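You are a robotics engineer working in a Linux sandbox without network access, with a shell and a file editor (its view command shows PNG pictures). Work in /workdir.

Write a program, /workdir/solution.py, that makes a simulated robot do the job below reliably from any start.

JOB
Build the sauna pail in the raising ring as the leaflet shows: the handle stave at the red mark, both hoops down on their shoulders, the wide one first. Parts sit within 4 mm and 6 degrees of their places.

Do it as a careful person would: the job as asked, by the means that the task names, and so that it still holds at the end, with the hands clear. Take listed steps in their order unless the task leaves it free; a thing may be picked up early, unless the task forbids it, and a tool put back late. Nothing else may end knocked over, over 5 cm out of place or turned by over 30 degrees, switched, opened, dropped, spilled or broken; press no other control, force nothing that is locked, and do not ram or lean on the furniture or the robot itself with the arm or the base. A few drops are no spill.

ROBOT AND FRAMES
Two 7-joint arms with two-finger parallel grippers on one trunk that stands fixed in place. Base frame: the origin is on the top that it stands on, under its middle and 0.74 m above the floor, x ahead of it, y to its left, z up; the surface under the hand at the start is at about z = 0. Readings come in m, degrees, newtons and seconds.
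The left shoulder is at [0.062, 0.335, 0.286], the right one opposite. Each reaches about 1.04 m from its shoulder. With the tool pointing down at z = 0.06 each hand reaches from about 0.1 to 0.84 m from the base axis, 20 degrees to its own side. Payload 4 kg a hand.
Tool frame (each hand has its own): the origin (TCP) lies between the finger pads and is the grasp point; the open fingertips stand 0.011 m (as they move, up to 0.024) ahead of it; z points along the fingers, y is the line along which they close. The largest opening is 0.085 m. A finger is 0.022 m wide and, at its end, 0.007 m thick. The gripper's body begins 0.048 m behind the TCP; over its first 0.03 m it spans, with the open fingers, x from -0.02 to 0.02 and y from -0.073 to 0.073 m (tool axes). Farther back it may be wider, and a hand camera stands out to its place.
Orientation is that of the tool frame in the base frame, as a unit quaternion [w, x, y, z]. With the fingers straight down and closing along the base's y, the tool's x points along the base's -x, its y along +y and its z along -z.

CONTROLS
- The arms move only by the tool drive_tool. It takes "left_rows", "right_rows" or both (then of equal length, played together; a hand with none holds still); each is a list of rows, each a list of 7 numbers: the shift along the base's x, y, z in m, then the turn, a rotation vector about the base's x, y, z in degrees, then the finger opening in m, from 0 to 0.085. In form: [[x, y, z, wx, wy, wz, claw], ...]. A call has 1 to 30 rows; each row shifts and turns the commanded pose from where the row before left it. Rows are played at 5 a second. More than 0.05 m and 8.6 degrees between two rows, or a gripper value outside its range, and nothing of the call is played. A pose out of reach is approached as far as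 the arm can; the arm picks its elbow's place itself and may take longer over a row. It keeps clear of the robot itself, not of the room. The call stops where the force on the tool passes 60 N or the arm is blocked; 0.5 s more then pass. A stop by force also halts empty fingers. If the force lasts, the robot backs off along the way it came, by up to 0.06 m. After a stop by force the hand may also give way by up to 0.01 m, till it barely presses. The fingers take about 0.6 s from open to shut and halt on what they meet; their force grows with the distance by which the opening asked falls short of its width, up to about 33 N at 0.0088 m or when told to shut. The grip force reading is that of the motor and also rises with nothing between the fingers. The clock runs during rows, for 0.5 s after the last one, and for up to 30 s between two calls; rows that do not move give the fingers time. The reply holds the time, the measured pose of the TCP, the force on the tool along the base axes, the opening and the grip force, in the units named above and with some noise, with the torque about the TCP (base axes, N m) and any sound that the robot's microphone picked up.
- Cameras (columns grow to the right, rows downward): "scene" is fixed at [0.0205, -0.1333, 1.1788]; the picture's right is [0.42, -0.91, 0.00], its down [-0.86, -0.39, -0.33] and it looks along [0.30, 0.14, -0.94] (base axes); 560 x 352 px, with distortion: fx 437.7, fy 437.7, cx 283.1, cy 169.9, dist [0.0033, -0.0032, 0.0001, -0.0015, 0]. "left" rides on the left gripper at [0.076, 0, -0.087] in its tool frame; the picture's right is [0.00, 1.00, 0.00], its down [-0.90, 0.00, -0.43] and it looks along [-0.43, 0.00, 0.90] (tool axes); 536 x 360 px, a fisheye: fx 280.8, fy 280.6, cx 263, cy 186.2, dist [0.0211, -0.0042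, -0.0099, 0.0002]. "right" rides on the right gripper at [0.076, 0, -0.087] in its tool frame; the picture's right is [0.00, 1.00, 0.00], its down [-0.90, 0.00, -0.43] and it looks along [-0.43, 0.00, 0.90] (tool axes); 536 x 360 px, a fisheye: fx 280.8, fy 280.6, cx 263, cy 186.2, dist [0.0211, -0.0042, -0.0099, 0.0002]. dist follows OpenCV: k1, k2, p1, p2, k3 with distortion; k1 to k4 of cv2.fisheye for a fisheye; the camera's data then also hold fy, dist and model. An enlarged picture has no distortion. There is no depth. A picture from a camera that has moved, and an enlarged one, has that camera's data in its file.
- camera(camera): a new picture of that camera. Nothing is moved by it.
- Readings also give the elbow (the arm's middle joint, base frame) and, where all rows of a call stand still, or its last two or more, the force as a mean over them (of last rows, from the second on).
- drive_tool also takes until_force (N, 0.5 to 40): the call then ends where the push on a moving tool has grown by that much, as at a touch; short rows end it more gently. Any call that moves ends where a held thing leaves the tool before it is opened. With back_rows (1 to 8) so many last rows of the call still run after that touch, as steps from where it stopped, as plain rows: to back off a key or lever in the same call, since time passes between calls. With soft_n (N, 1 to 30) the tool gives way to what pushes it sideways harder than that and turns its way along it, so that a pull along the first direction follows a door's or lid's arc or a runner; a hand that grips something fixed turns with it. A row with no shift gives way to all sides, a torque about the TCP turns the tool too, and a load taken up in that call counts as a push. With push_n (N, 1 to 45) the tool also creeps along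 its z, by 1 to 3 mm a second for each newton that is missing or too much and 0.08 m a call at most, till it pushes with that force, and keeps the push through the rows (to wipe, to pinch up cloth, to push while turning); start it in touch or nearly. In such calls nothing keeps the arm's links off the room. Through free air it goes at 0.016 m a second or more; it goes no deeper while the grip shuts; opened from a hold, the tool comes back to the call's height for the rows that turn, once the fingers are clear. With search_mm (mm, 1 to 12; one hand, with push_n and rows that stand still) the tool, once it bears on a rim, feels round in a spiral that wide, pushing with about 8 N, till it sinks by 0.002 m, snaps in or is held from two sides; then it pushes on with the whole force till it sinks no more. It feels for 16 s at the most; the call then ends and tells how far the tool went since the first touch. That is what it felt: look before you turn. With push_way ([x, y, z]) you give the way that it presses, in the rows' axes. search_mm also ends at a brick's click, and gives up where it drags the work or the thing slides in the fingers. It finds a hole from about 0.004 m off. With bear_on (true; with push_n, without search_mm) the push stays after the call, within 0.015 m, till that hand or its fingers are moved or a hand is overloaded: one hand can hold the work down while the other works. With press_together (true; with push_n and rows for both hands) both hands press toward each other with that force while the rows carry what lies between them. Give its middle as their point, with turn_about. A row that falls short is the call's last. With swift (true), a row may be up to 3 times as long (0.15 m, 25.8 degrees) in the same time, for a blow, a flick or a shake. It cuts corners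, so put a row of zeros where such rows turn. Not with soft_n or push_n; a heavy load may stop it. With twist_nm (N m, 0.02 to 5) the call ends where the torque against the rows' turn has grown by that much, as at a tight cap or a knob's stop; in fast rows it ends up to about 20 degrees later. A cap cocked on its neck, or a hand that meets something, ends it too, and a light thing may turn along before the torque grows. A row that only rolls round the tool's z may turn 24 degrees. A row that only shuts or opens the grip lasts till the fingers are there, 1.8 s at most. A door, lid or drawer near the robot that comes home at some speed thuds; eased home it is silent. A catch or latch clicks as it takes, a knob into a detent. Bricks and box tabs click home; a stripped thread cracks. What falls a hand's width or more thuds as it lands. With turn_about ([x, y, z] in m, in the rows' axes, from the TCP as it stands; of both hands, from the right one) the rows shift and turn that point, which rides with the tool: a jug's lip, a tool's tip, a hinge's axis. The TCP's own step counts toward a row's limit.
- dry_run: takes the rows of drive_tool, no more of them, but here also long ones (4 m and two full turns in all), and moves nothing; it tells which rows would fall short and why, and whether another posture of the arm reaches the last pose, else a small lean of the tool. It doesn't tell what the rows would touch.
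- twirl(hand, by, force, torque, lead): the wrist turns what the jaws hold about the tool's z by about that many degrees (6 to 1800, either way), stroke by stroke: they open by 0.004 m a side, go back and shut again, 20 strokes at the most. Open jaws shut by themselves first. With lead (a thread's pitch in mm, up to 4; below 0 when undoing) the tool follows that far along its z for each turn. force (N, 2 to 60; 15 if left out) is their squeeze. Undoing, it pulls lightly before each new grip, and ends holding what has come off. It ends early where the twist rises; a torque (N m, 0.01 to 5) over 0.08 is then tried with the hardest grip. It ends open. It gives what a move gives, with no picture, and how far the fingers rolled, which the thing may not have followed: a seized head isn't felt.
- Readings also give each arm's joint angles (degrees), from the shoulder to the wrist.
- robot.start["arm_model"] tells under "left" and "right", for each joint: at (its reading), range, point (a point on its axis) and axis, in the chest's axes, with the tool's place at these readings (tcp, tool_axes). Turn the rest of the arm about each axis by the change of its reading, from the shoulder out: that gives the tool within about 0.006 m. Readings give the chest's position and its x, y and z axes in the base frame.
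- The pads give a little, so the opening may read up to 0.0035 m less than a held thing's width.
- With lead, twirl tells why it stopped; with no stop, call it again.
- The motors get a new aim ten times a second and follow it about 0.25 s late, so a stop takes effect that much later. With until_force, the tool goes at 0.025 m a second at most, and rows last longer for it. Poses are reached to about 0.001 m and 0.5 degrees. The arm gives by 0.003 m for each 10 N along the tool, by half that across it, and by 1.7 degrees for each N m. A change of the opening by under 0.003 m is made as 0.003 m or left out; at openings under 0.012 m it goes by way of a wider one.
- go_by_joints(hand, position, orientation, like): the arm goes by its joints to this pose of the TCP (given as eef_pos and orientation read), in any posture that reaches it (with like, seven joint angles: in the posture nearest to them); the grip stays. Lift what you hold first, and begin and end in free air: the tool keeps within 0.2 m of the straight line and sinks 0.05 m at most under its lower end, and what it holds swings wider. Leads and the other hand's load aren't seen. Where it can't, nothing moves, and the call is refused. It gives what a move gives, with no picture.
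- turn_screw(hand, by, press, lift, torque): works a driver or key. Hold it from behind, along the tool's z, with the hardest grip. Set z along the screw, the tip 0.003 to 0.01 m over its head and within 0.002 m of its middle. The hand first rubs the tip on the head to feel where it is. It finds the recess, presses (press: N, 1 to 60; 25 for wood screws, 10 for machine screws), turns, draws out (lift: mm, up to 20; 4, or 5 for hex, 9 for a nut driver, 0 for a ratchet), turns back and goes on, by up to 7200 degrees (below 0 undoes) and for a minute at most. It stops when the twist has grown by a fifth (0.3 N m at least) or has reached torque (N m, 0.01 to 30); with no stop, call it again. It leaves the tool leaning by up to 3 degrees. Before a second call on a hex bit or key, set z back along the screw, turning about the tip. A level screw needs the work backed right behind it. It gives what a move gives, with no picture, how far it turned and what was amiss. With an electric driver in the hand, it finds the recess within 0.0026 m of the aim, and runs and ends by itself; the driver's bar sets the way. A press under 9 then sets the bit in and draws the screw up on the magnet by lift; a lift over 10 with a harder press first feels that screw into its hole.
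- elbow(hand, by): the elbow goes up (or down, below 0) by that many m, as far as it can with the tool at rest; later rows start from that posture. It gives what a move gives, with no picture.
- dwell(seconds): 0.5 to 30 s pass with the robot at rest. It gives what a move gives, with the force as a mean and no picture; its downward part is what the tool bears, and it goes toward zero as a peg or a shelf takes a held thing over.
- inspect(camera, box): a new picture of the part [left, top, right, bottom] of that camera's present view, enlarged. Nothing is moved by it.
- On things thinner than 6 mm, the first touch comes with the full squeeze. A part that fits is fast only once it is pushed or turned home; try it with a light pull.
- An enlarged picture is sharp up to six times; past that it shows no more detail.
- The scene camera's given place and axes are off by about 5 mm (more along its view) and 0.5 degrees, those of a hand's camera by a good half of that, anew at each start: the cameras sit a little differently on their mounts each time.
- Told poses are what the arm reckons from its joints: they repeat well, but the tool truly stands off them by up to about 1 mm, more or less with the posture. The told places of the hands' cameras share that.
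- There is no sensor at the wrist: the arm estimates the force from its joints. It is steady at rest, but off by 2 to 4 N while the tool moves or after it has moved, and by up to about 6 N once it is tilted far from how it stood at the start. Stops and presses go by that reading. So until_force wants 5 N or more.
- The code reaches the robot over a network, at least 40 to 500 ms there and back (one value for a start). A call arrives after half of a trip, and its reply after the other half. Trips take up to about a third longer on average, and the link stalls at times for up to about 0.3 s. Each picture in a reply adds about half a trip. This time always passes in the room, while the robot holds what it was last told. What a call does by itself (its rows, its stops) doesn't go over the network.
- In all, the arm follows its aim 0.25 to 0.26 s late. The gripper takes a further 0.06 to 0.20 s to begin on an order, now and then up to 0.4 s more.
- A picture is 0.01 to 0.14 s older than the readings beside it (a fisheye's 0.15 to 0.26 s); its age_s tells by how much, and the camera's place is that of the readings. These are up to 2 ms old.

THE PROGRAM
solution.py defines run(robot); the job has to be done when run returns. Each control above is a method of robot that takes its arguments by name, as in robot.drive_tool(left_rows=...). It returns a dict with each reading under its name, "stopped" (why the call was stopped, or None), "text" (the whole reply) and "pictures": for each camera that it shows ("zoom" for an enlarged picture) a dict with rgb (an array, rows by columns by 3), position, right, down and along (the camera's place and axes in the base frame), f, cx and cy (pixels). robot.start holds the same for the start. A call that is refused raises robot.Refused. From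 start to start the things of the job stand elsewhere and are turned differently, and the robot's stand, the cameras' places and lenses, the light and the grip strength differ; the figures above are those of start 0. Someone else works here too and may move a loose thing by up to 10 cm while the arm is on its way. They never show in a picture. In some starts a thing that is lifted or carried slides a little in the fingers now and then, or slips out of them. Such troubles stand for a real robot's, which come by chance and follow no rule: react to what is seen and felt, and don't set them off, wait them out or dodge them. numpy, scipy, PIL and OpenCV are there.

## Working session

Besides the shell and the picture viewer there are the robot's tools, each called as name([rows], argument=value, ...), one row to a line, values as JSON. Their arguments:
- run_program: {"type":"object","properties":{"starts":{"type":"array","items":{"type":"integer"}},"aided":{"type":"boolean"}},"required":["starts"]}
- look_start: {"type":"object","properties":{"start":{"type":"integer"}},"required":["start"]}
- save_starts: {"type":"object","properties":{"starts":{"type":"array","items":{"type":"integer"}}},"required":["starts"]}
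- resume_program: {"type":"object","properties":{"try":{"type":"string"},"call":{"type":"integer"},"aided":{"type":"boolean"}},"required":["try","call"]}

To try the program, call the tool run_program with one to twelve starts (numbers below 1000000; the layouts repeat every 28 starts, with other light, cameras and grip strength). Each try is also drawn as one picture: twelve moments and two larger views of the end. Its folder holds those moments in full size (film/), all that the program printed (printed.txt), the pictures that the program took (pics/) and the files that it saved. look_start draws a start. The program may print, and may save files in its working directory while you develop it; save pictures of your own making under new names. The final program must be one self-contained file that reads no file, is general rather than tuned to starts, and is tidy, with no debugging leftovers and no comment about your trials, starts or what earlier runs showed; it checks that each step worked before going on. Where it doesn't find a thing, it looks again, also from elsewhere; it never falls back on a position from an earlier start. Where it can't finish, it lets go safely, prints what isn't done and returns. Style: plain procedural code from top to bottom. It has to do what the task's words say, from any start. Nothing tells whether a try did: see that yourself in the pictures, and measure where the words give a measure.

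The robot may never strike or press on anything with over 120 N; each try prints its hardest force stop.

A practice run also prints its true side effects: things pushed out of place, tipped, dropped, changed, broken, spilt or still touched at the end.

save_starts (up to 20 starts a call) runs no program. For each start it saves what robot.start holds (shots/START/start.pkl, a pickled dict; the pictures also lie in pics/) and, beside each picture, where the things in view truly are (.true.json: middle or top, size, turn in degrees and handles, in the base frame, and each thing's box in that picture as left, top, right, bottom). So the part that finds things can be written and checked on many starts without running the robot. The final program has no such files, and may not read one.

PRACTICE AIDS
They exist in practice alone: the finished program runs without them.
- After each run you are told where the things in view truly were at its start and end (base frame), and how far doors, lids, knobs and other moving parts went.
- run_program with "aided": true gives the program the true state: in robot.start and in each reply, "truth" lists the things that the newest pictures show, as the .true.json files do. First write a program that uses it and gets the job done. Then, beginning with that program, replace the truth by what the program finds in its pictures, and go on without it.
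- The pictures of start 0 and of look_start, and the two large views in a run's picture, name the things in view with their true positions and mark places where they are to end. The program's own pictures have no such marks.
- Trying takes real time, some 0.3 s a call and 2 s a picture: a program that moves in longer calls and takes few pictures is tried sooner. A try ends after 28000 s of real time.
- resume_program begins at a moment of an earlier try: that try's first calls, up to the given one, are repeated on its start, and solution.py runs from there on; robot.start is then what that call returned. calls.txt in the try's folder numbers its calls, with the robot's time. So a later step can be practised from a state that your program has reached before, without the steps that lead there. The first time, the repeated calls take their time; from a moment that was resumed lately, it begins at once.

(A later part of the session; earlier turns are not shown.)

```bash
cd /workdir; cat src/00_head.py src/10_arms.py src/20_collide.py src/30_move.py
```

```text
"""Builds the sauna pail in the raising ring.

The hand cameras find the ring, the staves and the hoops. A standing stave is taken by its top;
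a lying one is lifted by its edges and passed to the other hand. The staves go into the groove
one after another, starting with the handle stave at the red mark; then the hoops are put on.
All lengths are in metres, and poses are 4 x 4 matrices in the base frame.
"""
import time
from types import SimpleNamespace

import cv2
import numpy as np
from scipy import ndimage
from scipy.optimize import least_squares
from scipy.spatial import ConvexHull
from scipy.spatial.transform import Rotation

HANDS = ("left", "right")
OTHER = {"left": "right", "right": "left"}
SIDE = {"left": 1, "right": -1}
OPEN = 0.085
PATIENCE = 16               # rounds in a row that may pass without one more part in place
ROUNDS = 100                # of work, at the most
EMPTY = 0.0015              # shut fingers that read less than this hold nothing

STAVES = 11
SECTOR = 360.0 / STAVES
LEAN = 4.0                  # of a stave's inner face towards the pail's axis, degrees
HALF_LENGTH = 0.0575        # from a stave's origin to its foot
STAVE_RADIUS = 0.0668       # from the pail's axis to a stave's origin
GROOVE_FLOOR = 0.012
PAIL_TOP = GROOVE_FLOOR + 2 * HALF_LENGTH
SHOULDERS = (0.030, 0.084)  # above a stave's foot
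RING_TOP = 0.032
RING_OUTER = 0.101
RACK_FLOOR = 0.008
RACK_TOP = 0.026
HOOP_WALL = 0.0018
RAIL_TOP = 0.28

S = SimpleNamespace()       # the robot's latest readings and what is known of the table


class Setback(Exception):
    """A step did not work out."""


class NoWay(Setback):
    """An arm cannot get to where it is wanted."""


# ---------------------------------------------------------------- poses

def unit(v):
    v = np.asarray(v, float)
    return v / np.maximum(np.linalg.norm(v, axis=-1, keepdims=True), 1e-12)


def combinations(*choices):
    """Every combination of the choices, as one row for each of them."""
    return np.array(np.meshgrid(*choices, indexing="ij"), float).reshape(len(choices), -1)


def pose(rotation, position):
    rotation, position = np.asarray(rotation, float), np.asarray(position, float)
    T = np.zeros(np.broadcast_shapes(rotation.shape[:-2], position.shape[:-1]) + (4, 4))
    T[..., :3, :3], T[..., :3, 3], T[..., 3, 3] = rotation, position, 1.0
    return T


def shift(x=0.0, y=0.0, z=0.0):
    return pose(np.eye(3), np.stack(np.broadcast_arrays(x, y, z), -1))


def turn(axis, degrees):
    """The turn about the axis "x", "y" or "z"; degrees may be an array."""
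    angle = np.radians(degrees)
    i, j = {"x": (1, 2), "y": (2, 0), "z": (0, 1)}[axis]
    T = np.tile(np.eye(4), np.shape(angle) + (1, 1))
    T[..., i, i] = T[..., j, j] = np.cos(angle)
    T[..., j, i], T[..., i, j] = np.sin(angle), -np.sin(angle)
    return T


def nudge(six):
    """The pose for a shift and a rotation vector in radians."""
    return pose(Rotation.from_rotvec(six[..., 3:]).as_matrix(), six[..., :3])


def inverse(T):
    back = np.swapaxes(T[..., :3, :3], -1, -2)
    return pose(back, -(back @ T[..., :3, 3:])[..., 0])


def placed(T, points):
    return np.asarray(points) @ np.swapaxes(T[..., :3, :3], -1, -2) + (
        T[..., None, :3, 3] if np.ndim(points) > 1 else T[..., :3, 3])


def facing(z, x, position):
    """The pose with this z axis and its x axis as near to x as can be."""
    z = unit(z)
    y = unit(np.cross(z, x))
    return pose(np.stack([np.cross(y, z), y, z], -1), position)


def heading(T):
    """Where a pose's x axis points, in degrees about the vertical."""
    return np.degrees(np.arctan2(T[..., 1, 0], T[..., 0, 0]))


def difference(start, goal):
    """Shift and rotation vector (radians) from one pose to another, along the base's axes."""
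    spin = goal[..., :3, :3] @ np.swapaxes(start[..., :3, :3], -1, -2)
    return np.concatenate([goal[..., :3, 3] - start[..., :3, 3],
                           Rotation.from_matrix(spin).as_rotvec()], -1)


def apart(a, b):
    """Distance and angle in degrees between two poses."""
    d = difference(a, b)
    return np.linalg.norm(d[..., :3], axis=-1), np.degrees(np.linalg.norm(d[..., 3:], axis=-1))


SEATED = shift(STAVE_RADIUS, 0, HALF_LENGTH) @ turn("y", -LEAN)
TURNED_OVER = np.array([np.eye(4), turn("z", 180), turn("x", 180), turn("y", 180)])


# ---------------------------------------------------------------- the arms' kinematics

def arm_model(hand):
    """The arm's joints and tool as they stand with all readings at zero."""
    told = S.robot.start["arm_model"][hand]
    points = np.array(told["point"] + [told["tcp"]]) + S.robot.start["chest position"]
    axes = np.array(told["axis"] + told["tool_axes"])
    for j, angle in enumerate(np.radians(told["at"])):
        back = Rotation.from_rotvec(-angle * unit(axes[j]))
        points[j + 1:] = back.apply(points[j + 1:] - points[j]) + points[j]
        axes[j + 1:] = back.apply(axes[j + 1:])
    axes = np.round(axes)
    return SimpleNamespace(points=points[:7], axes=axes[:7], signs=axes[:7].sum(1),
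                           tool=pose(axes[7:].T, points[7]), limits=np.array(told["range"]))


def links(hand, joints):
    """For postures (n, 7): how each link is displaced from the zero posture (n, 7, 4, 4)."""
    arm = S.arms[hand]
    frames, T = [], np.eye(4)
    for j in range(7):
        step = turn("zy"[j % 2], arm.signs[j] * joints[:, j])
        step[:, :3, 3] = arm.points[j] - step[:, :3, :3] @ arm.points[j]
        T = T @ step
        frames.append(T)
    return np.stack(frames, 1)


def tool_poses(hand, joints):
    return links(hand, joints)[:, 6] @ S.arms[hand].tool


def joint_room(hand, joints):
    """Degrees from the nearest joint limit."""
    limits = S.arms[hand].limits
    return np.minimum(joints - limits[:, 0], limits[:, 1] - joints).min(-1)


def settle(hand, joints, goals):
    """The postures nearest to these that reach the goals, and whether they do."""
    arm = S.arms[hand]
    for _ in range(7):
        frames = links(hand, joints)
        tool = frames[:, 6] @ arm.tool
        error = difference(tool, goals) * [1, 1, 1, 0.3, 0.3, 0.3]
        axes = (frames[..., :3, :3] @ arm.axes[..., None])[..., 0]
        points = (frames[..., :3, :3] @ arm.points[..., None])[..., 0] + frames[..., :3, 3]
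        rates = np.concatenate([np.cross(axes, tool[:, None, :3, 3] - points), 0.3 * axes], -1)
        normal = np.swapaxes(rates, 1, 2) @ rates + 1e-4 * np.eye(6)
        step = (rates @ np.linalg.solve(normal, error[..., None]))[..., 0]
        joints = joints + np.clip(np.degrees(step), -20, 20)
    return joints, np.linalg.norm(error, axis=1) < 0.0005


def euler_pair(R):
    """Both z-y-z angle sets of rotations, in degrees, along a new last but one axis."""
    first = np.degrees(np.stack([np.arctan2(R[..., 1, 2], R[..., 0, 2]),
                                 np.arccos(np.clip(R[..., 2, 2], -1, 1)),
                                 np.arctan2(R[..., 2, 1], -R[..., 2, 0])], -1))
    second = (first * [1, -1, 1] + [360, 180, 360]) % 360 - 180
    return np.stack([first, second], -2)


def postures(hand, goals):
    """Rough postures for tool poses (n, 4, 4): the goal's index, the joints and a strain."""
    arm = S.arms[hand]
    shoulder = np.r_[arm.points[0, :2], arm.points[1, 2]]
    upper, fore = arm.points[3, 2] - arm.points[1, 2], arm.points[5, 2] - arm.points[3, 2]
    line = goals[:, :3, 3] - (arm.tool[2, 3] - arm.points[5, 2]) * goals[:, :3, 2] - shoulder
    span = np.linalg.norm(line, axis=1)
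    bend = np.degrees(np.arccos(np.clip((span**2 - upper**2 - fore**2) / (2 * upper * fore), -1, 1)))
    index = np.flatnonzero((bend > 14) & (bend < arm.limits[3, 1] - 2))
    swivel = np.arange(-180.0, 180.0, 15.0)
    index, swivel = np.repeat(index, len(swivel)), np.tile(swivel, len(index))
    lift = np.degrees(np.arccos((upper**2 + span[index]**2 - fore**2) / (2 * upper * span[index])))
    upper_arm = facing(line[index], [0, 0, -1], [0, 0, 0]) @ turn("z", swivel) @ turn("y", -lift)
    keep = upper_arm[:, 2, 2] > -0.1
    index, upper_arm = index[keep], upper_arm[keep]
    wrist = inverse(upper_arm @ turn("y", bend[index])) @ goals[index] @ inverse(arm.tool)
    joints = np.zeros((len(index), 2, 2, 7))
    joints[..., :3] = euler_pair(upper_arm)[:, :, None]
    joints[..., 3] = bend[index, None, None]
    joints[..., 4:] = euler_pair(wrist)[:, None]
    joints, index = joints.reshape(-1, 7) * arm.signs, np.repeat(index, 4)
    room = joint_room(hand, joints)
    strain = (1.5 * (1 - np.repeat(upper_arm[:, 2, 2], 4)) + np.maximum(0, 22 - room) / 12
              + np.maximum(0, 15 - np.abs(joints[:, 5])) / 15 + 0.4 * (joints[:, 1] < 0))
    return index[room > 2], joints[room > 2], strain[room > 2]


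def effort(start, joints):
    return np.linalg.norm((joints - start) * [1.3, 1.3, 1, 1, 0.7, 0.7, 0.5], axis=-1) / 150


# ---------------------------------------------------------------- clearances
# The robot is a set of balls (x, y, z, radius), the room a set of boxes (pose, half sizes).

FOOT_BALLS = 7


def finger_reach(opening):
    """How far the fingertips stand ahead of the TCP."""
    return 0.024 - 0.0572 + np.sqrt(0.0572**2 - (opening / 2 - 0.0056)**2)


def hand_balls(opening):
    """The gripper with its camera, in the tool frame."""
    y, tip = opening / 2, finger_reach(opening)
    finger = [(x, y + 0.0035, tip - back, 0.0036) for x in (-0.0075, 0, 0.0075) for back in (0.0036, 0.01)]
    finger += [(x, y + 0.007, tip - back, 0.007) for x in (-0.0045, 0.0045) for back in (0.014, 0.024, 0.034)]
    finger += [(0, y + 0.022, tip - 0.052, 0.014), (0, y / 2 + 0.043, tip / 2 - 0.066, 0.015),
               (0, 0.056, -0.083, 0.016), (0, y / 2 + 0.014, tip / 2 - 0.072, 0.02),
               (0, 0.03, -0.095, 0.022), (0.06, 0.025, -0.166, 0.029)]
    body = [(0, 0, -0.115, 0.04), (0, 0, -0.15, 0.042), (-0.04, 0, -0.099, 0.021),
            (-0.04, 0, -0.119, 0.021), (0.083, 0, -0.103, 0.025), (0.053, 0, -0.113, 0.013)]
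    return np.vstack([finger, np.array(finger) * [1, -1, 1, 1], body])


def arm_balls(hand, frames):
    """The arm from its foot to its wrist (n, 24, 4); the first FOOT_BALLS stay where they are."""
    arm = S.arms[hand]
    height = arm.points[:, 2]
    parts = [(0, z, 0.05) for z in (0.03, 0.07, 0.11, 0.15, 0.19, 0.23)] + [(1, height[1], 0.062)]
    parts += [(1, height[1] + z, 0.052) for z in (0.07, 0.13, 0.19)]
    parts += [(2, height[1] + z, 0.052) for z in (0.25, 0.305, 0.36)] + [(2, height[3], 0.062)]
    parts += [(3, height[3] + z, 0.05) for z in (0.06, 0.11, 0.16)]
    parts += [(4, height[3] + z, 0.044) for z in (0.21, 0.26)] + [(4, height[5], 0.052)]
    parts += [(5, height[5] + z, 0.043) for z in (0.04, 0.075, 0.105, 0.135)]
    link, z, radius = np.array(parts).T
    points = np.c_[np.tile(arm.points[0, :2], (len(z), 1)), z, np.ones(len(z))]
    centres = (frames[:, link.astype(int)] @ points[..., None])[..., 0]
    centres[..., 3] = radius
    return centres


def mast_balls():
    up = np.arange(0.03, 1.0, 0.04)
    rod = np.c_[-0.2 * np.maximum(up - 0.11, 0), 0 * up, up, np.where(up < 0.12, 0.05, 0.03)]
    return np.vstack([rod, [(0.06, 0, 0.11, 0.035), (-0.13, 0, 0.92, 0.1)]])


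def moved_balls(T, balls):
    centres = placed(T, balls[:, :3])
    return np.concatenate([centres, np.broadcast_to(balls[:, 3:], centres.shape[:-1] + (1,))], -1)


def box_gap(balls, boxes):
    """The least distance of each set of balls (n, m, 4) from the boxes."""
    gap = np.full(len(balls), 1.0)
    centres = balls[..., :3].reshape(-1, 3)
    low, high = centres.min(0) - 0.11, centres.max(0) + 0.11
    for T, half in boxes:
        extent = np.abs(T[:3, :3]) @ half
        if np.all(T[:3, 3] + extent > low) and np.all(T[:3, 3] - extent < high):
            out = np.abs((centres - T[:3, 3]) @ T[:3, :3]) - half
            deepest = np.maximum(np.maximum(out[:, 0], out[:, 1]), out[:, 2])
            np.maximum(out, 0, out=out)
            distance = np.sqrt(np.einsum("ij,ij->i", out, out)) + np.minimum(deepest, 0)
            gap = np.minimum(gap, (distance.reshape(len(balls), -1) - balls[..., 3]).min(1))
    return gap


def table_gap(balls):
    return (balls[..., 2] - balls[..., 3]).min(-1)


def ball_gap(a, b):
    """The least distance between sets of balls (n, m, 4) and (n or none, k, 4)."""
    squared = ((a[..., :3]**2).sum(-1)[..., None] + (b[..., :3]**2).sum(-1)[..., None, :]
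               - 2 * a[..., :3] @ np.swapaxes(b[..., :3], -1, -2))
    return (np.sqrt(np.maximum(squared, 0)) - a[..., 3:] - b[..., None, :, 3]).min((-1, -2))


def whole_arm(hand, joints, tool_balls):
    """Balls of the arm and of the tool for postures (n, 7)."""
    frames = links(hand, joints)
    return arm_balls(hand, frames), moved_balls(frames[:, 6] @ S.arms[hand].tool, tool_balls)


def arm_at(hand, joints, tool_balls):
    """Balls of an arm and its tool in one posture, with a margin for the other arm to keep."""
    balls = np.concatenate(whole_arm(hand, joints[None], tool_balls), 1)[0]
    balls[:, 3] += np.where(np.arange(len(balls)) < FOOT_BALLS, -0.006, 0.01)
    return balls


def standing_arm(hand):
    return arm_at(hand, S.joints[hand], carried_balls(hand))


def arm_gap(hand, joints, tool_balls, boxes, other, tool_margin=0.0):
    """Clearance of postures from the boxes, the table, the mast, the arm itself and other balls.

    The tool counts as tool_margin farther from the boxes and the table than it is."""
    arm, tool = whole_arm(hand, joints, tool_balls)
    above_foot = arm[:, FOOT_BALLS:]
    moving = np.concatenate([above_foot, tool], 1)
    return np.min([box_gap(above_foot, boxes), table_gap(above_foot),
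                   box_gap(tool, boxes) + tool_margin, table_gap(tool) + tool_margin,
                   ball_gap(moving, np.vstack([mast_balls(), other])),
                   ball_gap(moving[:, 12:], arm[:, :FOOT_BALLS + 4])], 0)


def is_hoop(part):
    return any(part is hoop for hoop in S.hoops)


def carried_balls(hand):
    """The gripper and what it holds, in the tool frame, with room for a hoop to droop."""
    balls, part = hand_balls(S.width[hand]), S.held[hand]
    if part is None:
        return balls
    droops = [0, 0.02, 0.04] if is_hoop(part) else [0]
    return np.vstack([balls, *moved_balls(part.grip @ shift(z=-np.array(droops)), part.shape.balls)])


def railings():
    """The railings, their post and the next bench, which bound the work place round the ring."""
    return [(S.ring @ shift(x, y), np.array(half)) for x, y, half in (
        (0, 0.8, (1, 0.195, RAIL_TOP)), (0.63, 0, (0.2, 1, RAIL_TOP)), (0.57, 0.72, (0.12, 0.12, 2)),
        (0, -0.97, (1, 0.2, RAIL_TOP)))]


def obstacles():
    """What an arm must pass over on its way: a layer as high as a stave, and all that is higher."""
    if not S.leaflet:
        return [(shift(0.5), np.array([1.0, 1.5, RAIL_TOP - 0.01]))]
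    handle = [stave for stave in S.loose + S.seated if stave.shape is S.handle]
    return [(shift(0.5), np.array([1.0, 1.5, PAIL_TOP]))] + railings() + S.leaflet + boxes_of(handle)


def feet():
    """Boxes round the feet of the arms and of the mast."""
    spots = [arm.points[0, :2] for arm in S.arms.values()] + [(0.005, 0.0)]
    return [(shift(x, y, 0.1), np.array([0.046, 0.046, 0.1])) for x, y in spots]


def not_staves():
    """Boxes in which no loose stave can be: the leaflet, the pail and the robot's feet."""
    return S.leaflet + boxes_of(S.seated) + feet()


def clutter(*ignored):
    """Boxes of all that is on and round the table, but for the ignored parts."""
    ring = [(S.ring @ turn("z", angle), np.array([RING_OUTER - 0.001, 0.021, RING_TOP]))
            for angle in np.arange(0, 180, 22.5)]
    parts = [part for part in S.loose + S.seated + S.hoops + list(S.racks.values())
             if part.pose is not None and not any(part is one for one in (*ignored, *S.held.values()))]
    return ring + railings() + S.leaflet + feet() + boxes_of(parts)


# ---------------------------------------------------------------- moving

def zero_shift(hand, readings):
    """How the errors in the joints' zeros displace the tool from its told pose."""
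    true, told = tool_poses(hand, np.array([readings + S.zeros[hand], readings]))
    return true @ inverse(told)


def note(reply):
    """Keeps the readings of a reply; returns why the call was stopped, if it was."""
    S.reply = reply
    for hand in HANDS:
        w, x, y, z = reply[hand + "_orientation"]
        readings = np.array(reply[hand + "_joint angles"], float)
        S.joints[hand] = readings + S.zeros[hand]
        S.tool[hand] = zero_shift(hand, readings) @ pose(Rotation.from_quat([x, y, z, w]).as_matrix(),
                                                         reply[hand + "_eef_pos"])
        S.width[hand] = reply[hand + "_grip_width"]
    return reply["stopped"]


def drive(hand, goal, step=0.02, **options):
    """Moves the tool along a straight line; returns why it was stopped, if it was."""
    way = difference(S.tool[hand], goal)
    way[3:] = np.degrees(way[3:])
    count = int(max(np.linalg.norm(way[:3]) / step, np.linalg.norm(way[3:]) / (250 * step))) + 1
    for done in range(0, count, 30):
        rows = [(way / count).tolist() + [S.claw[hand]]] * min(30, count - done)
        stopped = note(S.robot.drive_tool(**{hand + "_rows": rows}, **options))
        if stopped:
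            return stopped
    distance, angle = apart(S.tool[hand], goal)
    return "out of reach" if "out of reach" in S.reply["text"] and (distance > 0.002 or angle > 2) else None


def set_fingers(hand, opening):
    S.claw[hand] = float(opening)
    note(S.robot.drive_tool(**{hand + "_rows": [[0.0] * 6 + [S.claw[hand]]] * 2}))


def strays(track, ends):
    """How far tool poses leave the straight line between two others, or tilt more than both."""
    span = ends[1, :3, 3] - ends[0, :3, 3]
    offsets = track[:, :3, 3] - ends[0, :3, 3]
    shares = np.clip(offsets @ span / (span @ span + 1e-9), 0, 1)
    return max(np.linalg.norm(offsets - shares[:, None] * span, axis=1).max(),
               track[:, 2, 2].max() - ends[:, 2, 2].max())


def random_via(hand, start, goal, attempt):
    """A posture somewhere between two others; mostly one with the tool a little over its straight way."""
    share, limits = S.random.random(), S.arms[hand].limits
    via = start + share * (goal - start) + S.random.normal(0, 6 + attempt / 4, 7)
    if attempt % 5 < 4 - attempt // 100:
        first, last, rough = tool_poses(hand, np.array([start, goal, via]))
        between = first + share * (last - first)
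        offset = S.random.normal(0, 0.015 + 0.0007 * attempt, 3)
        wanted = facing(between[:3, 2], rough[:3, 0], between[:3, 3] + [*offset[:2], abs(offset[2])])
        via = settle(hand, via[None], wanted[None])[0][0]
    return np.clip(via, limits[:, 0] + 6, limits[:, 1] - 6)


def joint_path(hand, goal, roundabout):
    """Postures from the present one to the goal, with free straight lines between them.

    A load is kept low, upright and near the straight way, as far as that can be done."""
    start, balls = S.joints[hand], carried_balls(hand)
    boxes, other = obstacles(), standing_arm(OTHER[hand])
    ends = tool_poses(hand, np.array([start, goal]))
    end_gaps = arm_gap(hand, np.array([start, goal]), balls, boxes, other, -0.01)

    def free(a, b, attempt):
        line = np.linspace(a, b, int(np.abs(b - a).max() / 2.5) + 3)
        if roundabout and a is start and b is goal:
            return False
        if S.held[hand] is not None and strays(tool_poses(hand, line), ends) > 0.05 + 0.0015 * attempt:
            return False
        wanted = np.minimum(0.012, np.minimum(end_gaps[0] - 0.003 + 0.15 * effort(start, line),
                                              end_gaps[1] - 0.003 + 0.15 * effort(goal, line)))
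        return all((arm_gap(hand, line[i::4], balls, boxes, other, -0.01) > wanted[i::4]).all()
                   for i in range(min(4, len(line))))

    if free(start, goal, 0):
        return [goal]
    routes = [[start]], [[goal]]
    for attempt in range(400):
        side, via = attempt % 2, random_via(hand, start, goal, attempt)
        near, far = (min(routes[k], key=lambda route: effort(route[-1], via)) for k in (side, 1 - side))
        if free(near[-1], via, attempt):
            routes[side].append(near + [via])
            if free(via, far[-1], attempt):
                path, short = (near + [via] + far[::-1])[::1 - 2 * side], []
                while len(path) > 1:
                    reach = next(k for k in range(len(path) - 1, 0, -1) if k == 1 or free(path[0], path[k], attempt))
                    path = path[reach:]
                    short.append(path[0])
                return short
    raise NoWay(f"no free way for the {hand} arm")


def swing(hand, goal, splits=4):
    """Goes straight to a posture, in halves if need be; returns whether the robot took the way."""
    line = tool_poses(hand, np.linspace(S.joints[hand], goal, 13) - S.zeros[hand])
    track, halfway = line[:, :3, 3], (S.joints[hand] + goal) / 2
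    stray = np.linalg.norm(track - np.linspace(track[0], track[-1], 13), axis=1).max()
    if splits > 1 and (stray > 0.12 or track[:, 2].min() < min(track[0, 2], track[-1, 2]) - 0.03):
        return swing(hand, halfway, splits - 1) and swing(hand, goal, splits - 1)
    x, y, z, w = Rotation.from_matrix(line[-1, :3, :3]).as_quat().tolist()
    try:
        reply = S.robot.go_by_joints(hand=hand, position=track[-1].tolist(),
                                     orientation=[w, x, y, z], like=(goal - S.zeros[hand]).tolist())
    except S.robot.Refused:
        return splits > 0 and swing(hand, halfway, splits - 1) and swing(hand, goal, splits - 1)
    stopped = note(reply)
    if stopped:
        raise Setback(f"the {hand} arm was stopped: {stopped}")
    return np.abs(S.joints[hand] - goal).max() < 30


def travel(hand, goal):
    """Takes an arm to a posture by a free way, and by another one if the robot refuses that."""
    for attempt in range(5):
        if np.abs(goal - S.joints[hand]).max() < 1.0:
            return
        if all(swing(hand, posture) for posture in joint_path(hand, goal, attempt > 0)):
            return
    raise NoWay(f"the {hand} arm refuses every way")


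def choose(hand, sequences, costs, balls, boxes, other, tool_margin=0.0, start=None):
    """Picks from sequences of tool poses (n, k, 4, 4) a cheap one that the arm can follow freely.

    Returns its index, its postures (k, 7) and its whole cost, or None."""
    if not len(sequences):
        return None
    index, joints, strain = postures(hand, sequences[:, -1])
    total = np.asarray(costs)[index] + strain + effort(S.joints[hand] if start is None else start, joints)
    order = np.argsort(total)[:1500]
    for first in range(0, len(order), 100):
        batch = order[first:first + 100]
        posture, good, track = joints[batch], np.ones(len(batch), bool), []
        for k in reversed(range(sequences.shape[1])):
            posture, reached = settle(hand, posture, sequences[index[batch], k])
            good &= reached & (joint_room(hand, posture) > 3)
            if good.any():
                good[good] = arm_gap(hand, posture[good], balls, boxes, other, tool_margin) > 0.015
            track.insert(0, posture)
        if good.any():
            best = np.argmax(good)
            return index[batch[best]], np.array(track)[:, best], total[batch[best]]
    return None


def park(hand):
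    """Takes an arm up and out to its own side, leaning away from the middle of the table."""
    if hand not in S.parked:
        poses = shift(0.34, 0.54 * SIDE[hand], 0.45) @ turn("z", np.arange(0.0, 360.0, 30.0)) @ turn("y", 180)
        middle = np.vstack([mast_balls(), [(0.2, 0.15 * SIDE[hand], 0.6, 0.27)]])
        S.parked[hand] = choose(hand, poses[:, None], np.zeros(12), hand_balls(OPEN), [], middle)[1][0]
    if np.abs(S.joints[hand] - S.parked[hand]).max() > 10:
        travel(hand, S.parked[hand])


def parked_arm(hand):
    return arm_at(hand, S.parked[hand], hand_balls(OPEN))


def feel_to(hand, goal, force=15):
    """Moves the tool gently to where nothing should be in its way."""
    stopped = drive(hand, goal, 0.005, until_force=force)
    if stopped:
        raise Setback(f"the {hand} hand met something on its way: {stopped}")
```

```bash
cd /workdir; cat src/40_pictures.py src/50_ring.py src/60_shapes.py
```

```text
# ---------------------------------------------------------------- pictures

def camera_pose(raw):
    return facing(raw["along"], raw["right"], raw["position"])


def project(pic, points):
    """Pixel columns and rows of points in the base frame."""
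    seen = (points - pic.eye[:3, 3]) @ pic.eye[:3, :3]
    return seen[..., :2] / np.maximum(seen[..., 2:], 1e-3) * pic.f + pic.centre


def sample(image, pixels):
    """The image's values at pixels (..., 2), zero outside of it."""
    flat = pixels.reshape(-1, 2).astype(np.float32)
    padded = np.vstack([flat, np.zeros((-len(flat) % 512, 2), np.float32)]).reshape(-1, 512, 2)
    values = cv2.remap(image, padded, None, cv2.INTER_LINEAR).reshape((-1,) + image.shape[2:])
    return values[:len(flat)].reshape(pixels.shape[:-1] + image.shape[2:])


def in_view(pic, points):
    """Whether points lie inside of the picture and are not behind the robot."""
    pixels = np.clip(project(pic, points), 0, np.array(pic.robot.shape[::-1]) - 1).astype(int)
    return pic.robot[pixels[..., 1], pixels[..., 0]] > np.linalg.norm(points - pic.eye[:3, 3], axis=-1)


def true_eye(pic):
    return zero_shift(pic.hand, pic.readings) @ pic.told @ S.mount_error[pic.hand]


def develop(hand, raw, readings, balls):
    """A picture with its camera, its colours levelled, and how far off the robot is in each pixel."""
    rgb = cv2.GaussianBlur(raw["rgb"].astype(np.float32), (0, 0), 0.8)
    pic = SimpleNamespace(hand=hand, told=camera_pose(raw), readings=readings, f=raw["f"],
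                          centre=np.array([raw["cx"], raw["cy"]]), rgb=rgb / np.percentile(rgb, 80),
                          robot=np.full(rgb.shape[:2], 9.0, np.float32))
    pic.eye = true_eye(pic)
    seen = placed(inverse(pic.eye), balls[:, :3])
    for k in np.argsort(-np.linalg.norm(seen, axis=1)):
        radius, distance = 1.1 * balls[k, 3] + 0.001, np.linalg.norm(seen[k])
        if seen[k, 2] > 1.2 * radius:
            angles = np.arange(0.0, 360.0, 30.0)
            rim = placed(facing(seen[k], [1, 0, 0], seen[k]) @ turn("z", angles), [1.03 * radius, 0, 0])
            outline = project(pic, placed(pic.eye, rim))
            cv2.fillConvexPoly(pic.robot, np.clip(outline, -9000, 9000).astype(np.int32), float(distance))
    pic.robot[:4] = pic.robot[-4:] = pic.robot[:, :4] = pic.robot[:, -4:] = 0.0
    return pic


def snap(hand, target, radius):
    """An enlarged picture of what lies within a radius of the target."""
    whole = S.robot.start["pictures"][hand]
    seen = placed(inverse(S.tool[hand] @ S.mount[hand]), target)
    off_axis = np.arctan2(np.linalg.norm(seen[:2]), seen[2])
    middle = np.array([whole["cx"], whole["cy"]]) + whole["f"] * off_axis * unit(seen[:2])
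    size = np.array(whole["rgb"].shape[1::-1])
    half = min(whole["f"] * np.arctan(radius / np.linalg.norm(seen)), size[1] / 2)
    middle = np.clip(middle, half, size - half)
    time.sleep(0.3)
    reply = S.robot.inspect(camera=hand, box=np.r_[middle - half, middle + half].astype(int).tolist())
    balls = [mast_balls()]
    for side in HANDS:
        balls += [part[0] for part in whole_arm(side, S.joints[side][None], hand_balls(S.width[side]))]
    return develop(hand, reply["pictures"]["zoom"], S.joints[hand] - S.zeros[hand], np.vstack(balls))


def viewpoints(hand, target, directions, distance):
    """Tool poses (n, 12, 4, 4) that show the target clear of the fingers, from each direction."""
    directions = unit(directions)
    eyes = facing(-directions, [1, 0.01, 0], target + directions * np.reshape(distance, (-1, 1)))
    return eyes[:, None] @ turn("z", np.arange(0.0, 360.0, 30.0)) @ turn("x", -8) @ inverse(S.mount[hand])


def upward(tilt, side):
    """Directions that lean from the vertical by tilt towards a side, in degrees."""
    tilt, side = np.broadcast_arrays(tilt, side)
    return (turn("z", side.ravel()) @ turn("y", tilt.ravel()))[:, :3, 2]


def near_to(directions, way):
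    """A cost for directions within 35 degrees of this way."""
    return np.maximum(0, 35 - np.degrees(np.arccos(np.minimum(1, directions @ unit(way))))) / 5


def look(hand, target, directions, distance, radius, costs=0.0):
    """Moves a camera to see the target from the cheapest of the directions; None if it cannot.

    The other arm is left room to go down."""
    poses = viewpoints(hand, target, directions, distance)
    costs = np.ravel(costs) + np.zeros(len(poses))
    other = standing_arm(OTHER[hand])
    other = np.vstack([other + [0, 0, 0, 0.015]] + [other[FOOT_BALLS + 8:] + [0, 0, -z, 0.015] for z in (0.07, 0.14)])
    for _ in range(3):
        best = choose(hand, poses.reshape(-1, 1, 4, 4), np.repeat(costs, poses.shape[1]), carried_balls(hand),
                      obstacles(), other, -0.01)
        if best is None:
            break
        try:
            travel(hand, best[1][0])
            return snap(hand, target, radius)
        except NoWay:
            costs = costs + near_to(directions, directions[best[0] // poses.shape[1]])
    return None


def plan_view(pic, height, low, high, cell):
    """The picture as laid onto a level plane (x by y by colour), and where it shows that plane."""
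    x, y = np.meshgrid(np.arange(low[0], high[0], cell), np.arange(low[1], high[1], cell), indexing="ij")
    points = np.stack([x, y, np.full_like(x, height)], -1)
    return sample(pic.rgb, project(pic, points)), in_view(pic, points)


def find_edges(pic, points, tangents, outward, mix, reach):
    """Seeks, across each point's edge and within reach of it, the steepest fall in colour.

    Where a point's mix of colour channels is all zero, any change of colour counts.
    Returns the pixels found, the edges' normals in the picture and the edges' strengths."""
    pixels = project(pic, points)
    along = unit(project(pic, points + 1e-4 * tangents) - pixels)
    normal = along[:, ::-1] * [1, -1]
    normal *= np.where(((project(pic, points + 1e-4 * outward) - pixels) * normal).sum(1) < 0, -1, 1)[:, None]
    span = max(1.5, reach * pic.f / np.linalg.norm(points.mean(0) - pic.eye[:3, 3]))
    steps = np.arange(-np.ceil(span) - 1.5, np.ceil(span) + 1.6, 0.5)
    line = pixels[:, None] + steps[:, None] * normal[:, None]
    colours = sum(sample(pic.rgb, line + k * along[:, None]) for k in (-1.5, 0, 1.5)) / 3
    fall, steps = colours[:, :-4] - colours[:, 4:], steps[2:-2]
    strength = np.where(mix.any(1)[:, None], (fall * mix[:, None]).sum(-1), np.sqrt((fall**2).mean(-1)))
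    peak = (strength[:, 1:-1] >= strength[:, :-2]) & (strength[:, 1:-1] > strength[:, 2:])
    merit = peak * np.sqrt(np.maximum(strength[:, 1:-1], 0)) * np.exp(-0.5 * (steps[1:-1] / span)**2)
    rows, k = np.arange(len(points)), merit.argmax(1) + 1
    before, at, after = strength[rows, k - 1], strength[rows, k], strength[rows, k + 1]
    offset = steps[k] + 0.25 * np.clip((after - before) / np.maximum(2 * at - before - after, 1e-6), -1, 1)
    return pixels + offset[:, None] * normal, normal, at * (merit.max(1) > 0) * in_view(pic, points)


def misfit(pic, points, found):
    """How far, in metres, the points lie off the edges that were found for them."""
    pixels, normal, _ = found
    distance = np.linalg.norm(points - pic.eye[:3, 3], axis=-1)
    return ((project(pic, points) - pixels) * normal).sum(-1) * distance / pic.f


def behind(eye, points, boxes):
    """Whether boxes hide the points from the eye."""
    hidden = np.zeros(len(points), bool)
    for T, half in boxes:
        origin = (eye - T[:3, 3]) @ T[:3, :3]
        ray = (points - eye) @ T[:3, :3] + 1e-12
        enter, leave = (-np.sign(ray) * half - origin) / ray, (np.sign(ray) * half - origin) / ray
        hidden |= (enter.max(1) < np.minimum(leave.min(1), 0.995)) & (leave.min(1) > 0)
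    return hidden


def polygon_edges(corners, spacing, mix):
    """Points, tangents, outward directions and colour mix along a level anticlockwise polygon."""
    rows = []
    for a, b in zip(corners, np.roll(corners, -1, 0)):
        count = int(np.linalg.norm(b - a) / spacing) + 1
        tangent = unit(b - a)
        rows += [[a + (b - a) * (k + 0.5) / count, tangent, np.cross(tangent, [0, 0, 1]), mix]
                 for k in range(count)]
    return np.array(rows, float)


def circle(radius, z, count, start=0.0):
    return placed(turn("z", start + np.arange(count) * 360.0 / count), [radius, 0, z])


# ---------------------------------------------------------------- the raising ring

def ring_edges():
    """The bottom's rim, the groove's outer rim, the screws and the red mark, which lies along x."""
    grey = np.ones(3) / 3
    parts = [polygon_edges(circle(0.0634 / np.cos(np.pi / STAVES), 0.031, STAVES, SECTOR / 2), 0.004, grey),
             polygon_edges(circle(0.077, 0.031, 60), 0.01, -grey),
             polygon_edges(np.array([(0.0805, 0, 0.0323), (0.0984, -0.013, 0.0323), (0.0984, 0.013, 0.0323)]),
                           0.003, [0.7, -0.7, 0])]
    parts += [polygon_edges(circle(0.0037, 0, 10) + screw, 0.01, [0, 0.5, 0.5])
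              for screw in circle(0.091, RING_TOP, 3, 60)]
    return np.vstack(parts)


def spot_ring(pic):
    """The ring's rough pose: a pale disc within a dark groove, with a red mark beside it."""
    low, cell = np.array([0.0, -0.6]), 0.002
    plan, shown = plan_view(pic, RING_TOP, low, [0.7, 0.6], cell)
    radius = np.hypot(*np.mgrid[-50:51, -50:51]) * cell
    zones = [(radius > a) & (radius < b) for a, b in ((0.045, 0.06), (0.066, 0.075), (0.081, 0.098))]
    blue = np.log(plan[..., 2] + 0.05)
    disc, groove, rim = (cv2.filter2D(blue, -1, zone / zone.sum()) for zone in zones)
    covered = cv2.filter2D(shown.astype(np.float32), -1, zones[2] / zones[2].sum()) > 0.9
    score = np.minimum(disc - rim, 2 * (rim - groove)) * covered
    centre = low + cell * np.array(np.unravel_index(score.argmax(), score.shape))
    colours = sample(pic.rgb, project(pic, circle(0.092, RING_TOP, 360) + np.r_[centre, 0])) + 0.05
    red = ndimage.uniform_filter1d(np.log(colours[:, 0] / colours[:, 1]), 9, mode="wrap")
    if score.max() < 0.3 or red.max() - np.median(red) < 0.25:
        return None
    return shift(*centre) @ turn("z", float(red.argmax()))


def ring_matches(pic, hiders=()):
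    """Points on the ring and their edges in a picture, sought by shifting the ring till they agree."""
    edges, ring = ring_edges(), S.ring
    edges = edges[~behind(pic.eye[:3, 3], placed(ring, edges[:, 0]), hiders)]
    for reach in (0.008, 0.005, 0.003, 0.002, 0.0015):
        points, spin = placed(ring, edges[:, 0]), ring[:3, :3].T
        found = find_edges(pic, points, edges[:, 1] @ spin, edges[:, 2] @ spin, edges[:, 3], reach)
        weights = np.clip(found[2] / 0.08, 0, 1)

        def misfits(v):
            errors = misfit(pic, placed(ring @ shift(*v[:3]) @ turn("z", 600 * v[3]), edges[:, 0]), found)
            return np.r_[softened(errors * weights, reach / 3), v / 10]

        step = least_squares(misfits, np.zeros(4), x_scale=0.001, max_nfev=8).x
        ring = ring @ shift(*step[:3]) @ turn("z", 600 * step[3])
    return edges[:, 0], found, weights


def calibrate(pics):
    """Fits the ring's pose, the joints' zeros and the cameras' mounts to pictures of the ring.

    Returns how far the edges lie off in the end, as the median for the worse camera."""
    rough, matches = S.ring, [ring_matches(pic) for pic in pics]
    spread = np.r_[0.01, 0.01, 0.1, np.tile([0.002, 0.002, 0.004] + [0.004] * 3 + [0.12] * 7, 2)]

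    def misfits(values):
        S.ring = shift(values[0], values[1]) @ rough @ turn("z", np.degrees(values[2]))
        for hand, part in zip(HANDS, values[3:].reshape(2, -1)):
            S.mount_error[hand], S.zeros[hand] = nudge(part[:6]), part[6:]
        for pic in pics:
            pic.eye = true_eye(pic)
        return [misfit(pic, placed(S.ring, points), found) * weights
                for pic, (points, found, weights) in zip(pics, matches)]

    values = np.zeros(len(spread))
    for scale in (0.003, 0.0005):
        values = least_squares(lambda v: np.r_[softened(np.concatenate(misfits(v)), scale), 0.0015 * v / spread],
                               values, x_scale=spread, max_nfev=10).x
    errors = misfits(values)
    note(S.reply)
    return max(np.median([abs(e) for pic, some in zip(pics, errors) if pic.hand == hand for e in some if e])
               for hand in HANDS)


def softened(errors, scale):
    """Errors whose squares grow but slowly beyond the scale."""
    return np.sign(errors) * scale * np.sqrt(np.log1p((errors / scale)**2))


def find_ring():
    """Finds the ring, and with its help how the hand cameras truly sit."""
    for hand, x, y in (("right", 0.28, -0.02), ("left", 0.28, 0.15), ("right", 0.33, -0.2), ("left", 0.4, 0.0)):
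        park(OTHER[hand])
        pic = look(hand, np.array([x, y, 0.0]), upward([0, 15, 15, 15, 15], [0, 0, 90, 180, 270]), 0.56, 0.36)
        S.ring = None if pic is None else spot_ring(pic)
        if S.ring is not None:
            break
    else:
        raise Setback("the raising ring is not to be seen")
    pics, centre = [], placed(S.ring, [0, 0, RING_TOP])
    for hand in (hand, OTHER[hand]):
        park(OTHER[hand])
        for tilt, side, distance, roll in ((5, 0, 0.4, 0), (25, 90 * SIDE[hand], 0.46, 3), (25, 180, 0.46, 6),
                                           (20, 0, 0.44, 9), (20, 0, 0.33, 4)):
            poses = viewpoints(hand, centre, upward([[tilt], [tilt / 2]], [side, side - 40, side + 40]), distance)
            costs = np.arange(6)[:, None] * 0.3 + 0.8 * np.abs((np.arange(12) - roll + 6) % 12 - 6)
            best = choose(hand, poses.reshape(-1, 1, 4, 4), costs.ravel(), carried_balls(hand), obstacles(),
                          standing_arm(OTHER[hand]))
            if best is not None:
                travel(hand, best[1][0])
                pics.append(snap(hand, centre, 0.115))
    if calibrate(pics) > 0.0007:
        raise Setback("the raising ring does not look as it should")
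    S.ring_pics = pics


# ---------------------------------------------------------------- the parts' shapes
# A stave's frame has z along its inner face from foot to top, and x pointing out of the pail.
# A hoop's frame lies in its middle, with z along its axis.

FREE = (0.01, 0.01, 0.01, 0.3, 0.3, 0.3)
LEVEL = (0.01, 0.01, 1e-5, 1e-5, 1e-5, 0.3)
SNUG = (0.001, 0.001, 0.001, 0.02, 0.02, 0.02)
CLOSE = (0.002, 0.002, 0.002, 0.05, 0.05, 0.05)
FLAT = (0.0003, 0.01, 0.01, 0.3, 0.003, 0.01)
PINCHED = (1e-5, 0.01, 0.01, 0.3, 1e-5, 1e-5)


def solid(pieces, boxes, mix):
    """A shape from the corners of its convex pieces: their planes, and points along its edges.

    Each edge point comes with its tangent and its two faces' normals. The boxes stand in for the
    shape in clearances, and mix is the blend of colour channels in which it outshines the table."""
    planes, edges = [], []
    for corners in pieces:
        hull = ConvexHull(corners)
        planes.append(np.unique(hull.equations.round(7), axis=0))
        for face, k in np.argwhere(hull.neighbors > np.arange(len(hull.neighbors))[:, None]):
            normals = hull.equations[[face, hull.neighbors[face, k]], :3]
            a, b = corners[np.delete(hull.simplices[face], k)]
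            count = int(np.linalg.norm(b - a) / 0.003 + 0.3) * int(normals[0] @ normals[1] < 0.999)
            edges += [[a + (b - a) * (n + 0.5) / count, unit(b - a), *normals] for n in range(count)]
    edges = np.array(edges)
    touched = sum((edges[:, 0] @ p[:, :3].T + p[:, 3]).max(1) < 0.0001 for p in planes)
    centres = []
    for T, half in boxes:
        steps = [np.linspace(-h, h, int(h / 0.007 + 1.5)) for h in np.maximum(half - 0.005, 0)]
        centres.append(placed(T, combinations(*steps).T))
    return SimpleNamespace(planes=planes, edges=edges[touched < 2], corners=np.vstack(pieces), boxes=boxes,
                           balls=np.insert(np.vstack(centres), 3, 0.006, axis=1), mix=np.array(mix))


def body_section(z, radius, inset=0.0):
    """Corners of a stave's cross-section, in millimetres from the pail's axis and its foot."""
    inner, half = 65.3 - 0.07 * z, np.pi / STAVES
    corners = [(inner, side * (inner * np.tan(half) - 0.1 - inset), z) for side in (1, -1)]
    return corners + [(radius * np.cos(a), radius * np.sin(a), z)
                      for a in np.linspace(-1, 1, 5) * (half - (0.1 + inset) / radius)]


def neck_section(z, half_width):
    inner = 57.2 - 0.04 * (z - 115)
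    return [(inner + depth, side * half_width * flare, z)
            for depth, flare in ((0, 1), (7.6, 1.14)) for side in (1, -1)]


def stave_shape(handle):
    """A stave, with the plane midway between two pads that pinch its top, its crown (the edges
    that it does not share with its neighbours in the pail) and its neck (those of a handle)."""
    pieces = [body_section(0, 74.4, 2.0) + body_section(3.5, 76.5) + body_section(30, 76.5),
              body_section(30, 74.4) + body_section(84, 71.7),
              body_section(84, 69.2) + body_section(112, 67.5) + body_section(115, 65.3, 0.8)]
    boxes = [(shift(0.001, 0, -0.0155), np.array([0.0065, 0.0208, 0.042])),
             (shift(-0.0005, 0, 0.042), np.array([0.005, 0.0178, 0.0155]))]
    if handle:
        pieces.append(neck_section(115, 14) + neck_section(172.5, 14.2) + neck_section(182.5, 11.5)
                      + neck_section(187.3, 6.3))
        boxes.append((shift(-0.0005, 0, 0.094), np.array([0.005, 0.0152, 0.0365])))
    shape = solid([placed(inverse(SEATED), np.array(piece) / 1000) for piece in pieces], boxes, [0.2, 0.3, 0.5])
    shape.midplane = shift(-0.0013) @ turn("y", 1.3) if handle else shift(-0.0007)
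    own = (np.abs(shape.edges[:, 1, 2]) < 0.8) | (shape.edges[:, 0, 2] > 0.045)
    shape.crown, shape.neck = (SimpleNamespace(edges=shape.edges[some], planes=shape.planes, mix=shape.mix)
                               for some in (own, shape.edges[:, 0, 2] > 0.064))
    return shape


def hoop_shape(radius, height):
    section = [(r, 0, z) for r in (radius - HOOP_WALL, radius) for z in (-height / 2, height / 2)]
    corners = placed(turn("z", np.linspace(0, 360, 33)), section)
    boxes = [(turn("z", angle) @ shift(radius - 0.001), np.array([0.0025, radius * 0.2, height / 2]))
             for angle in np.arange(0, 360, 22.5)]
    return solid(np.concatenate([corners[:-1], corners[1:]], 1), boxes, [0.9, 0, -0.9])


def rack_shape(slots):
    """A rack of two rails and the bars between its slots, with its frame on the table."""
    length = 0.023 * slots - 0.004
    spans = [((0.0225, 0.032), (-length, length)), ((-0.032, -0.0225), (-length, length))]
    spans += [((-0.0225, 0.0225), np.clip([y - 0.016, y + 0.016], -length, length))
              for y in 0.046 * (np.arange(slots + 1) - slots / 2)]
    return solid([np.array([(x, y, z) for x in xs for y in ys for z in (0, RACK_TOP)]) for xs, ys in spans],
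                 [(shift(z=RACK_TOP / 2), np.array([0.032, length, RACK_TOP / 2]))], [0, 0, 0])


def boxes_of(parts):
    return [(part.pose @ where, half) for part in parts for where, half in part.shape.boxes]


# ---------------------------------------------------------------- fitting shapes to pictures

def entry(shape, eye, points):
    """At what share of the way to each point the line of sight enters the shape (its own frame)."""
    first = np.full(len(points), np.inf)
    for planes in shape.planes:
        rate = planes[:, :3] @ (points - eye).T
        at = -(planes[:, :3] @ eye + planes[:, 3] + 0.00005)[:, None] / np.where(rate == 0, 1e-12, rate)
        enter, leave = np.where(rate < 0, at, 0).max(0), np.where(rate < 0, np.inf, at).min(0)
        first = np.where(enter < leave, np.minimum(first, enter), first)
    return first


def shown_edges(pic, shape, T, hiders):
    """The edges that show in a picture: rows of point, tangent and outward way; and which are outline."""
    eye, edges = placed(inverse(T), pic.eye[:3, 3]), shape.edges
    front = (edges[:, 2:] * unit(eye - edges[:, :1])).sum(-1)
    rim = front[:, 0] * front[:, 1] < 0
    sharp = (front.min(1) > 0.15) & ((edges[:, 2] * edges[:, 3]).sum(1) < 0.6)
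    edges, rim = edges[rim | sharp], rim[rim | sharp]
    met, points = entry(shape, eye, edges[:, 0]), placed(T, edges[:, 0])
    shown = (met > 1) & in_view(pic, points) & ~behind(pic.eye[:3, 3], points, hiders)
    rows = np.stack([edges[:, 0], edges[:, 1], edges[:, 2] + edges[:, 3]], 1)
    return rows[shown], (rim & np.isinf(met))[shown]


def align(pics, shape, guess, reaches, hiders=(), slack=FREE):
    """Draws a shape's pose to the edges within reach in the pictures; returns it with the share met.

    Slack tells how far it may have shifted along, and turned about, each of its own axes."""
    stiffness, moved = np.diag((0.001 / np.array(slack))**2), np.zeros(6)
    for reach in reaches:
        rates, errors, weights = [np.zeros((0, 6))], [[]], [[]]
        for pic in pics:
            edges, outline = shown_edges(pic, shape, guess, hiders)
            if len(edges):
                points, spin = placed(guess, edges[:, 0]), guess[:3, :3]
                found = find_edges(pic, points, edges[:, 1] @ spin.T, edges[:, 2] @ spin.T,
                                   np.outer(outline & (reach > 0.0025), shape.mix), reach)
                error = misfit(pic, points, found)
                slope = np.stack([misfit(pic, points + 1e-5 * way, found) - error for way in spin.T], 1) / 1e-5
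                rates.append(np.c_[slope, np.cross(edges[:, 0], slope)])
                errors.append(error)
                weights.append(np.clip(found[2] / 0.1, 0, 1) * np.where(outline | (reach < 0.0025), 1, 0.2))
        rates, errors, weights = np.vstack(rates), np.concatenate(errors), np.concatenate(weights)
        step = np.zeros(6)
        for _ in range(4):
            trust = rates.T * weights / (1 + ((errors + rates @ step) / (0.4 * reach))**2)
            step = -np.linalg.solve(trust @ rates + stiffness, trust @ errors + stiffness @ moved)
        guess, moved = guess @ nudge(step), moved + step
    return guess, np.sum(weights * np.exp(-((errors + rates @ step) / (0.5 * reach))**2)) / (len(errors) + 20)


def fit(pics, shape, guesses, hiders=(), finest=0.001, tries=6, slack=FREE):
    """The best alignment from any of the guesses, shaken a few times out of false matches."""
    reaches = [r for r in (0.006, 0.004, 0.003, 0.002, 0.0015) if r > finest] + [finest]

    def merit(result):
        sunk = max(0, -0.003 - placed(result[0], shape.corners)[:, 2].min())
        return result[1] - 30 * sunk

    fits = [align(pics, shape, guess, reaches, hiders, slack) for guess in guesses]
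    fits.append(align(pics, shape, guesses[0], reaches[3:], hiders, slack))
    for k in range(tries):
        fits.sort(key=merit, reverse=True)
        if fits[0][1] < 0.2:
            break
        rank = (0, 1, 0, 2)[k % 4] % len(fits)
        jolt = nudge(S.random.normal(0, np.minimum(slack, [0.0025, 0.0007, 0.002, 0.01, 0.03, 0.07])))
        fits[rank] = max(fits[rank], align(pics, shape, fits[rank][0] @ jolt, reaches[2:], hiders, slack), key=merit)
    return max(fits, key=merit)


def support(pics, shape, T, hiders=()):
    """The share of a shape's edges that the clearest of the pictures shows at this pose."""
    return max(align([pic], shape, T, (0.002, 0.0015), hiders, SNUG)[1] for pic in pics)
```

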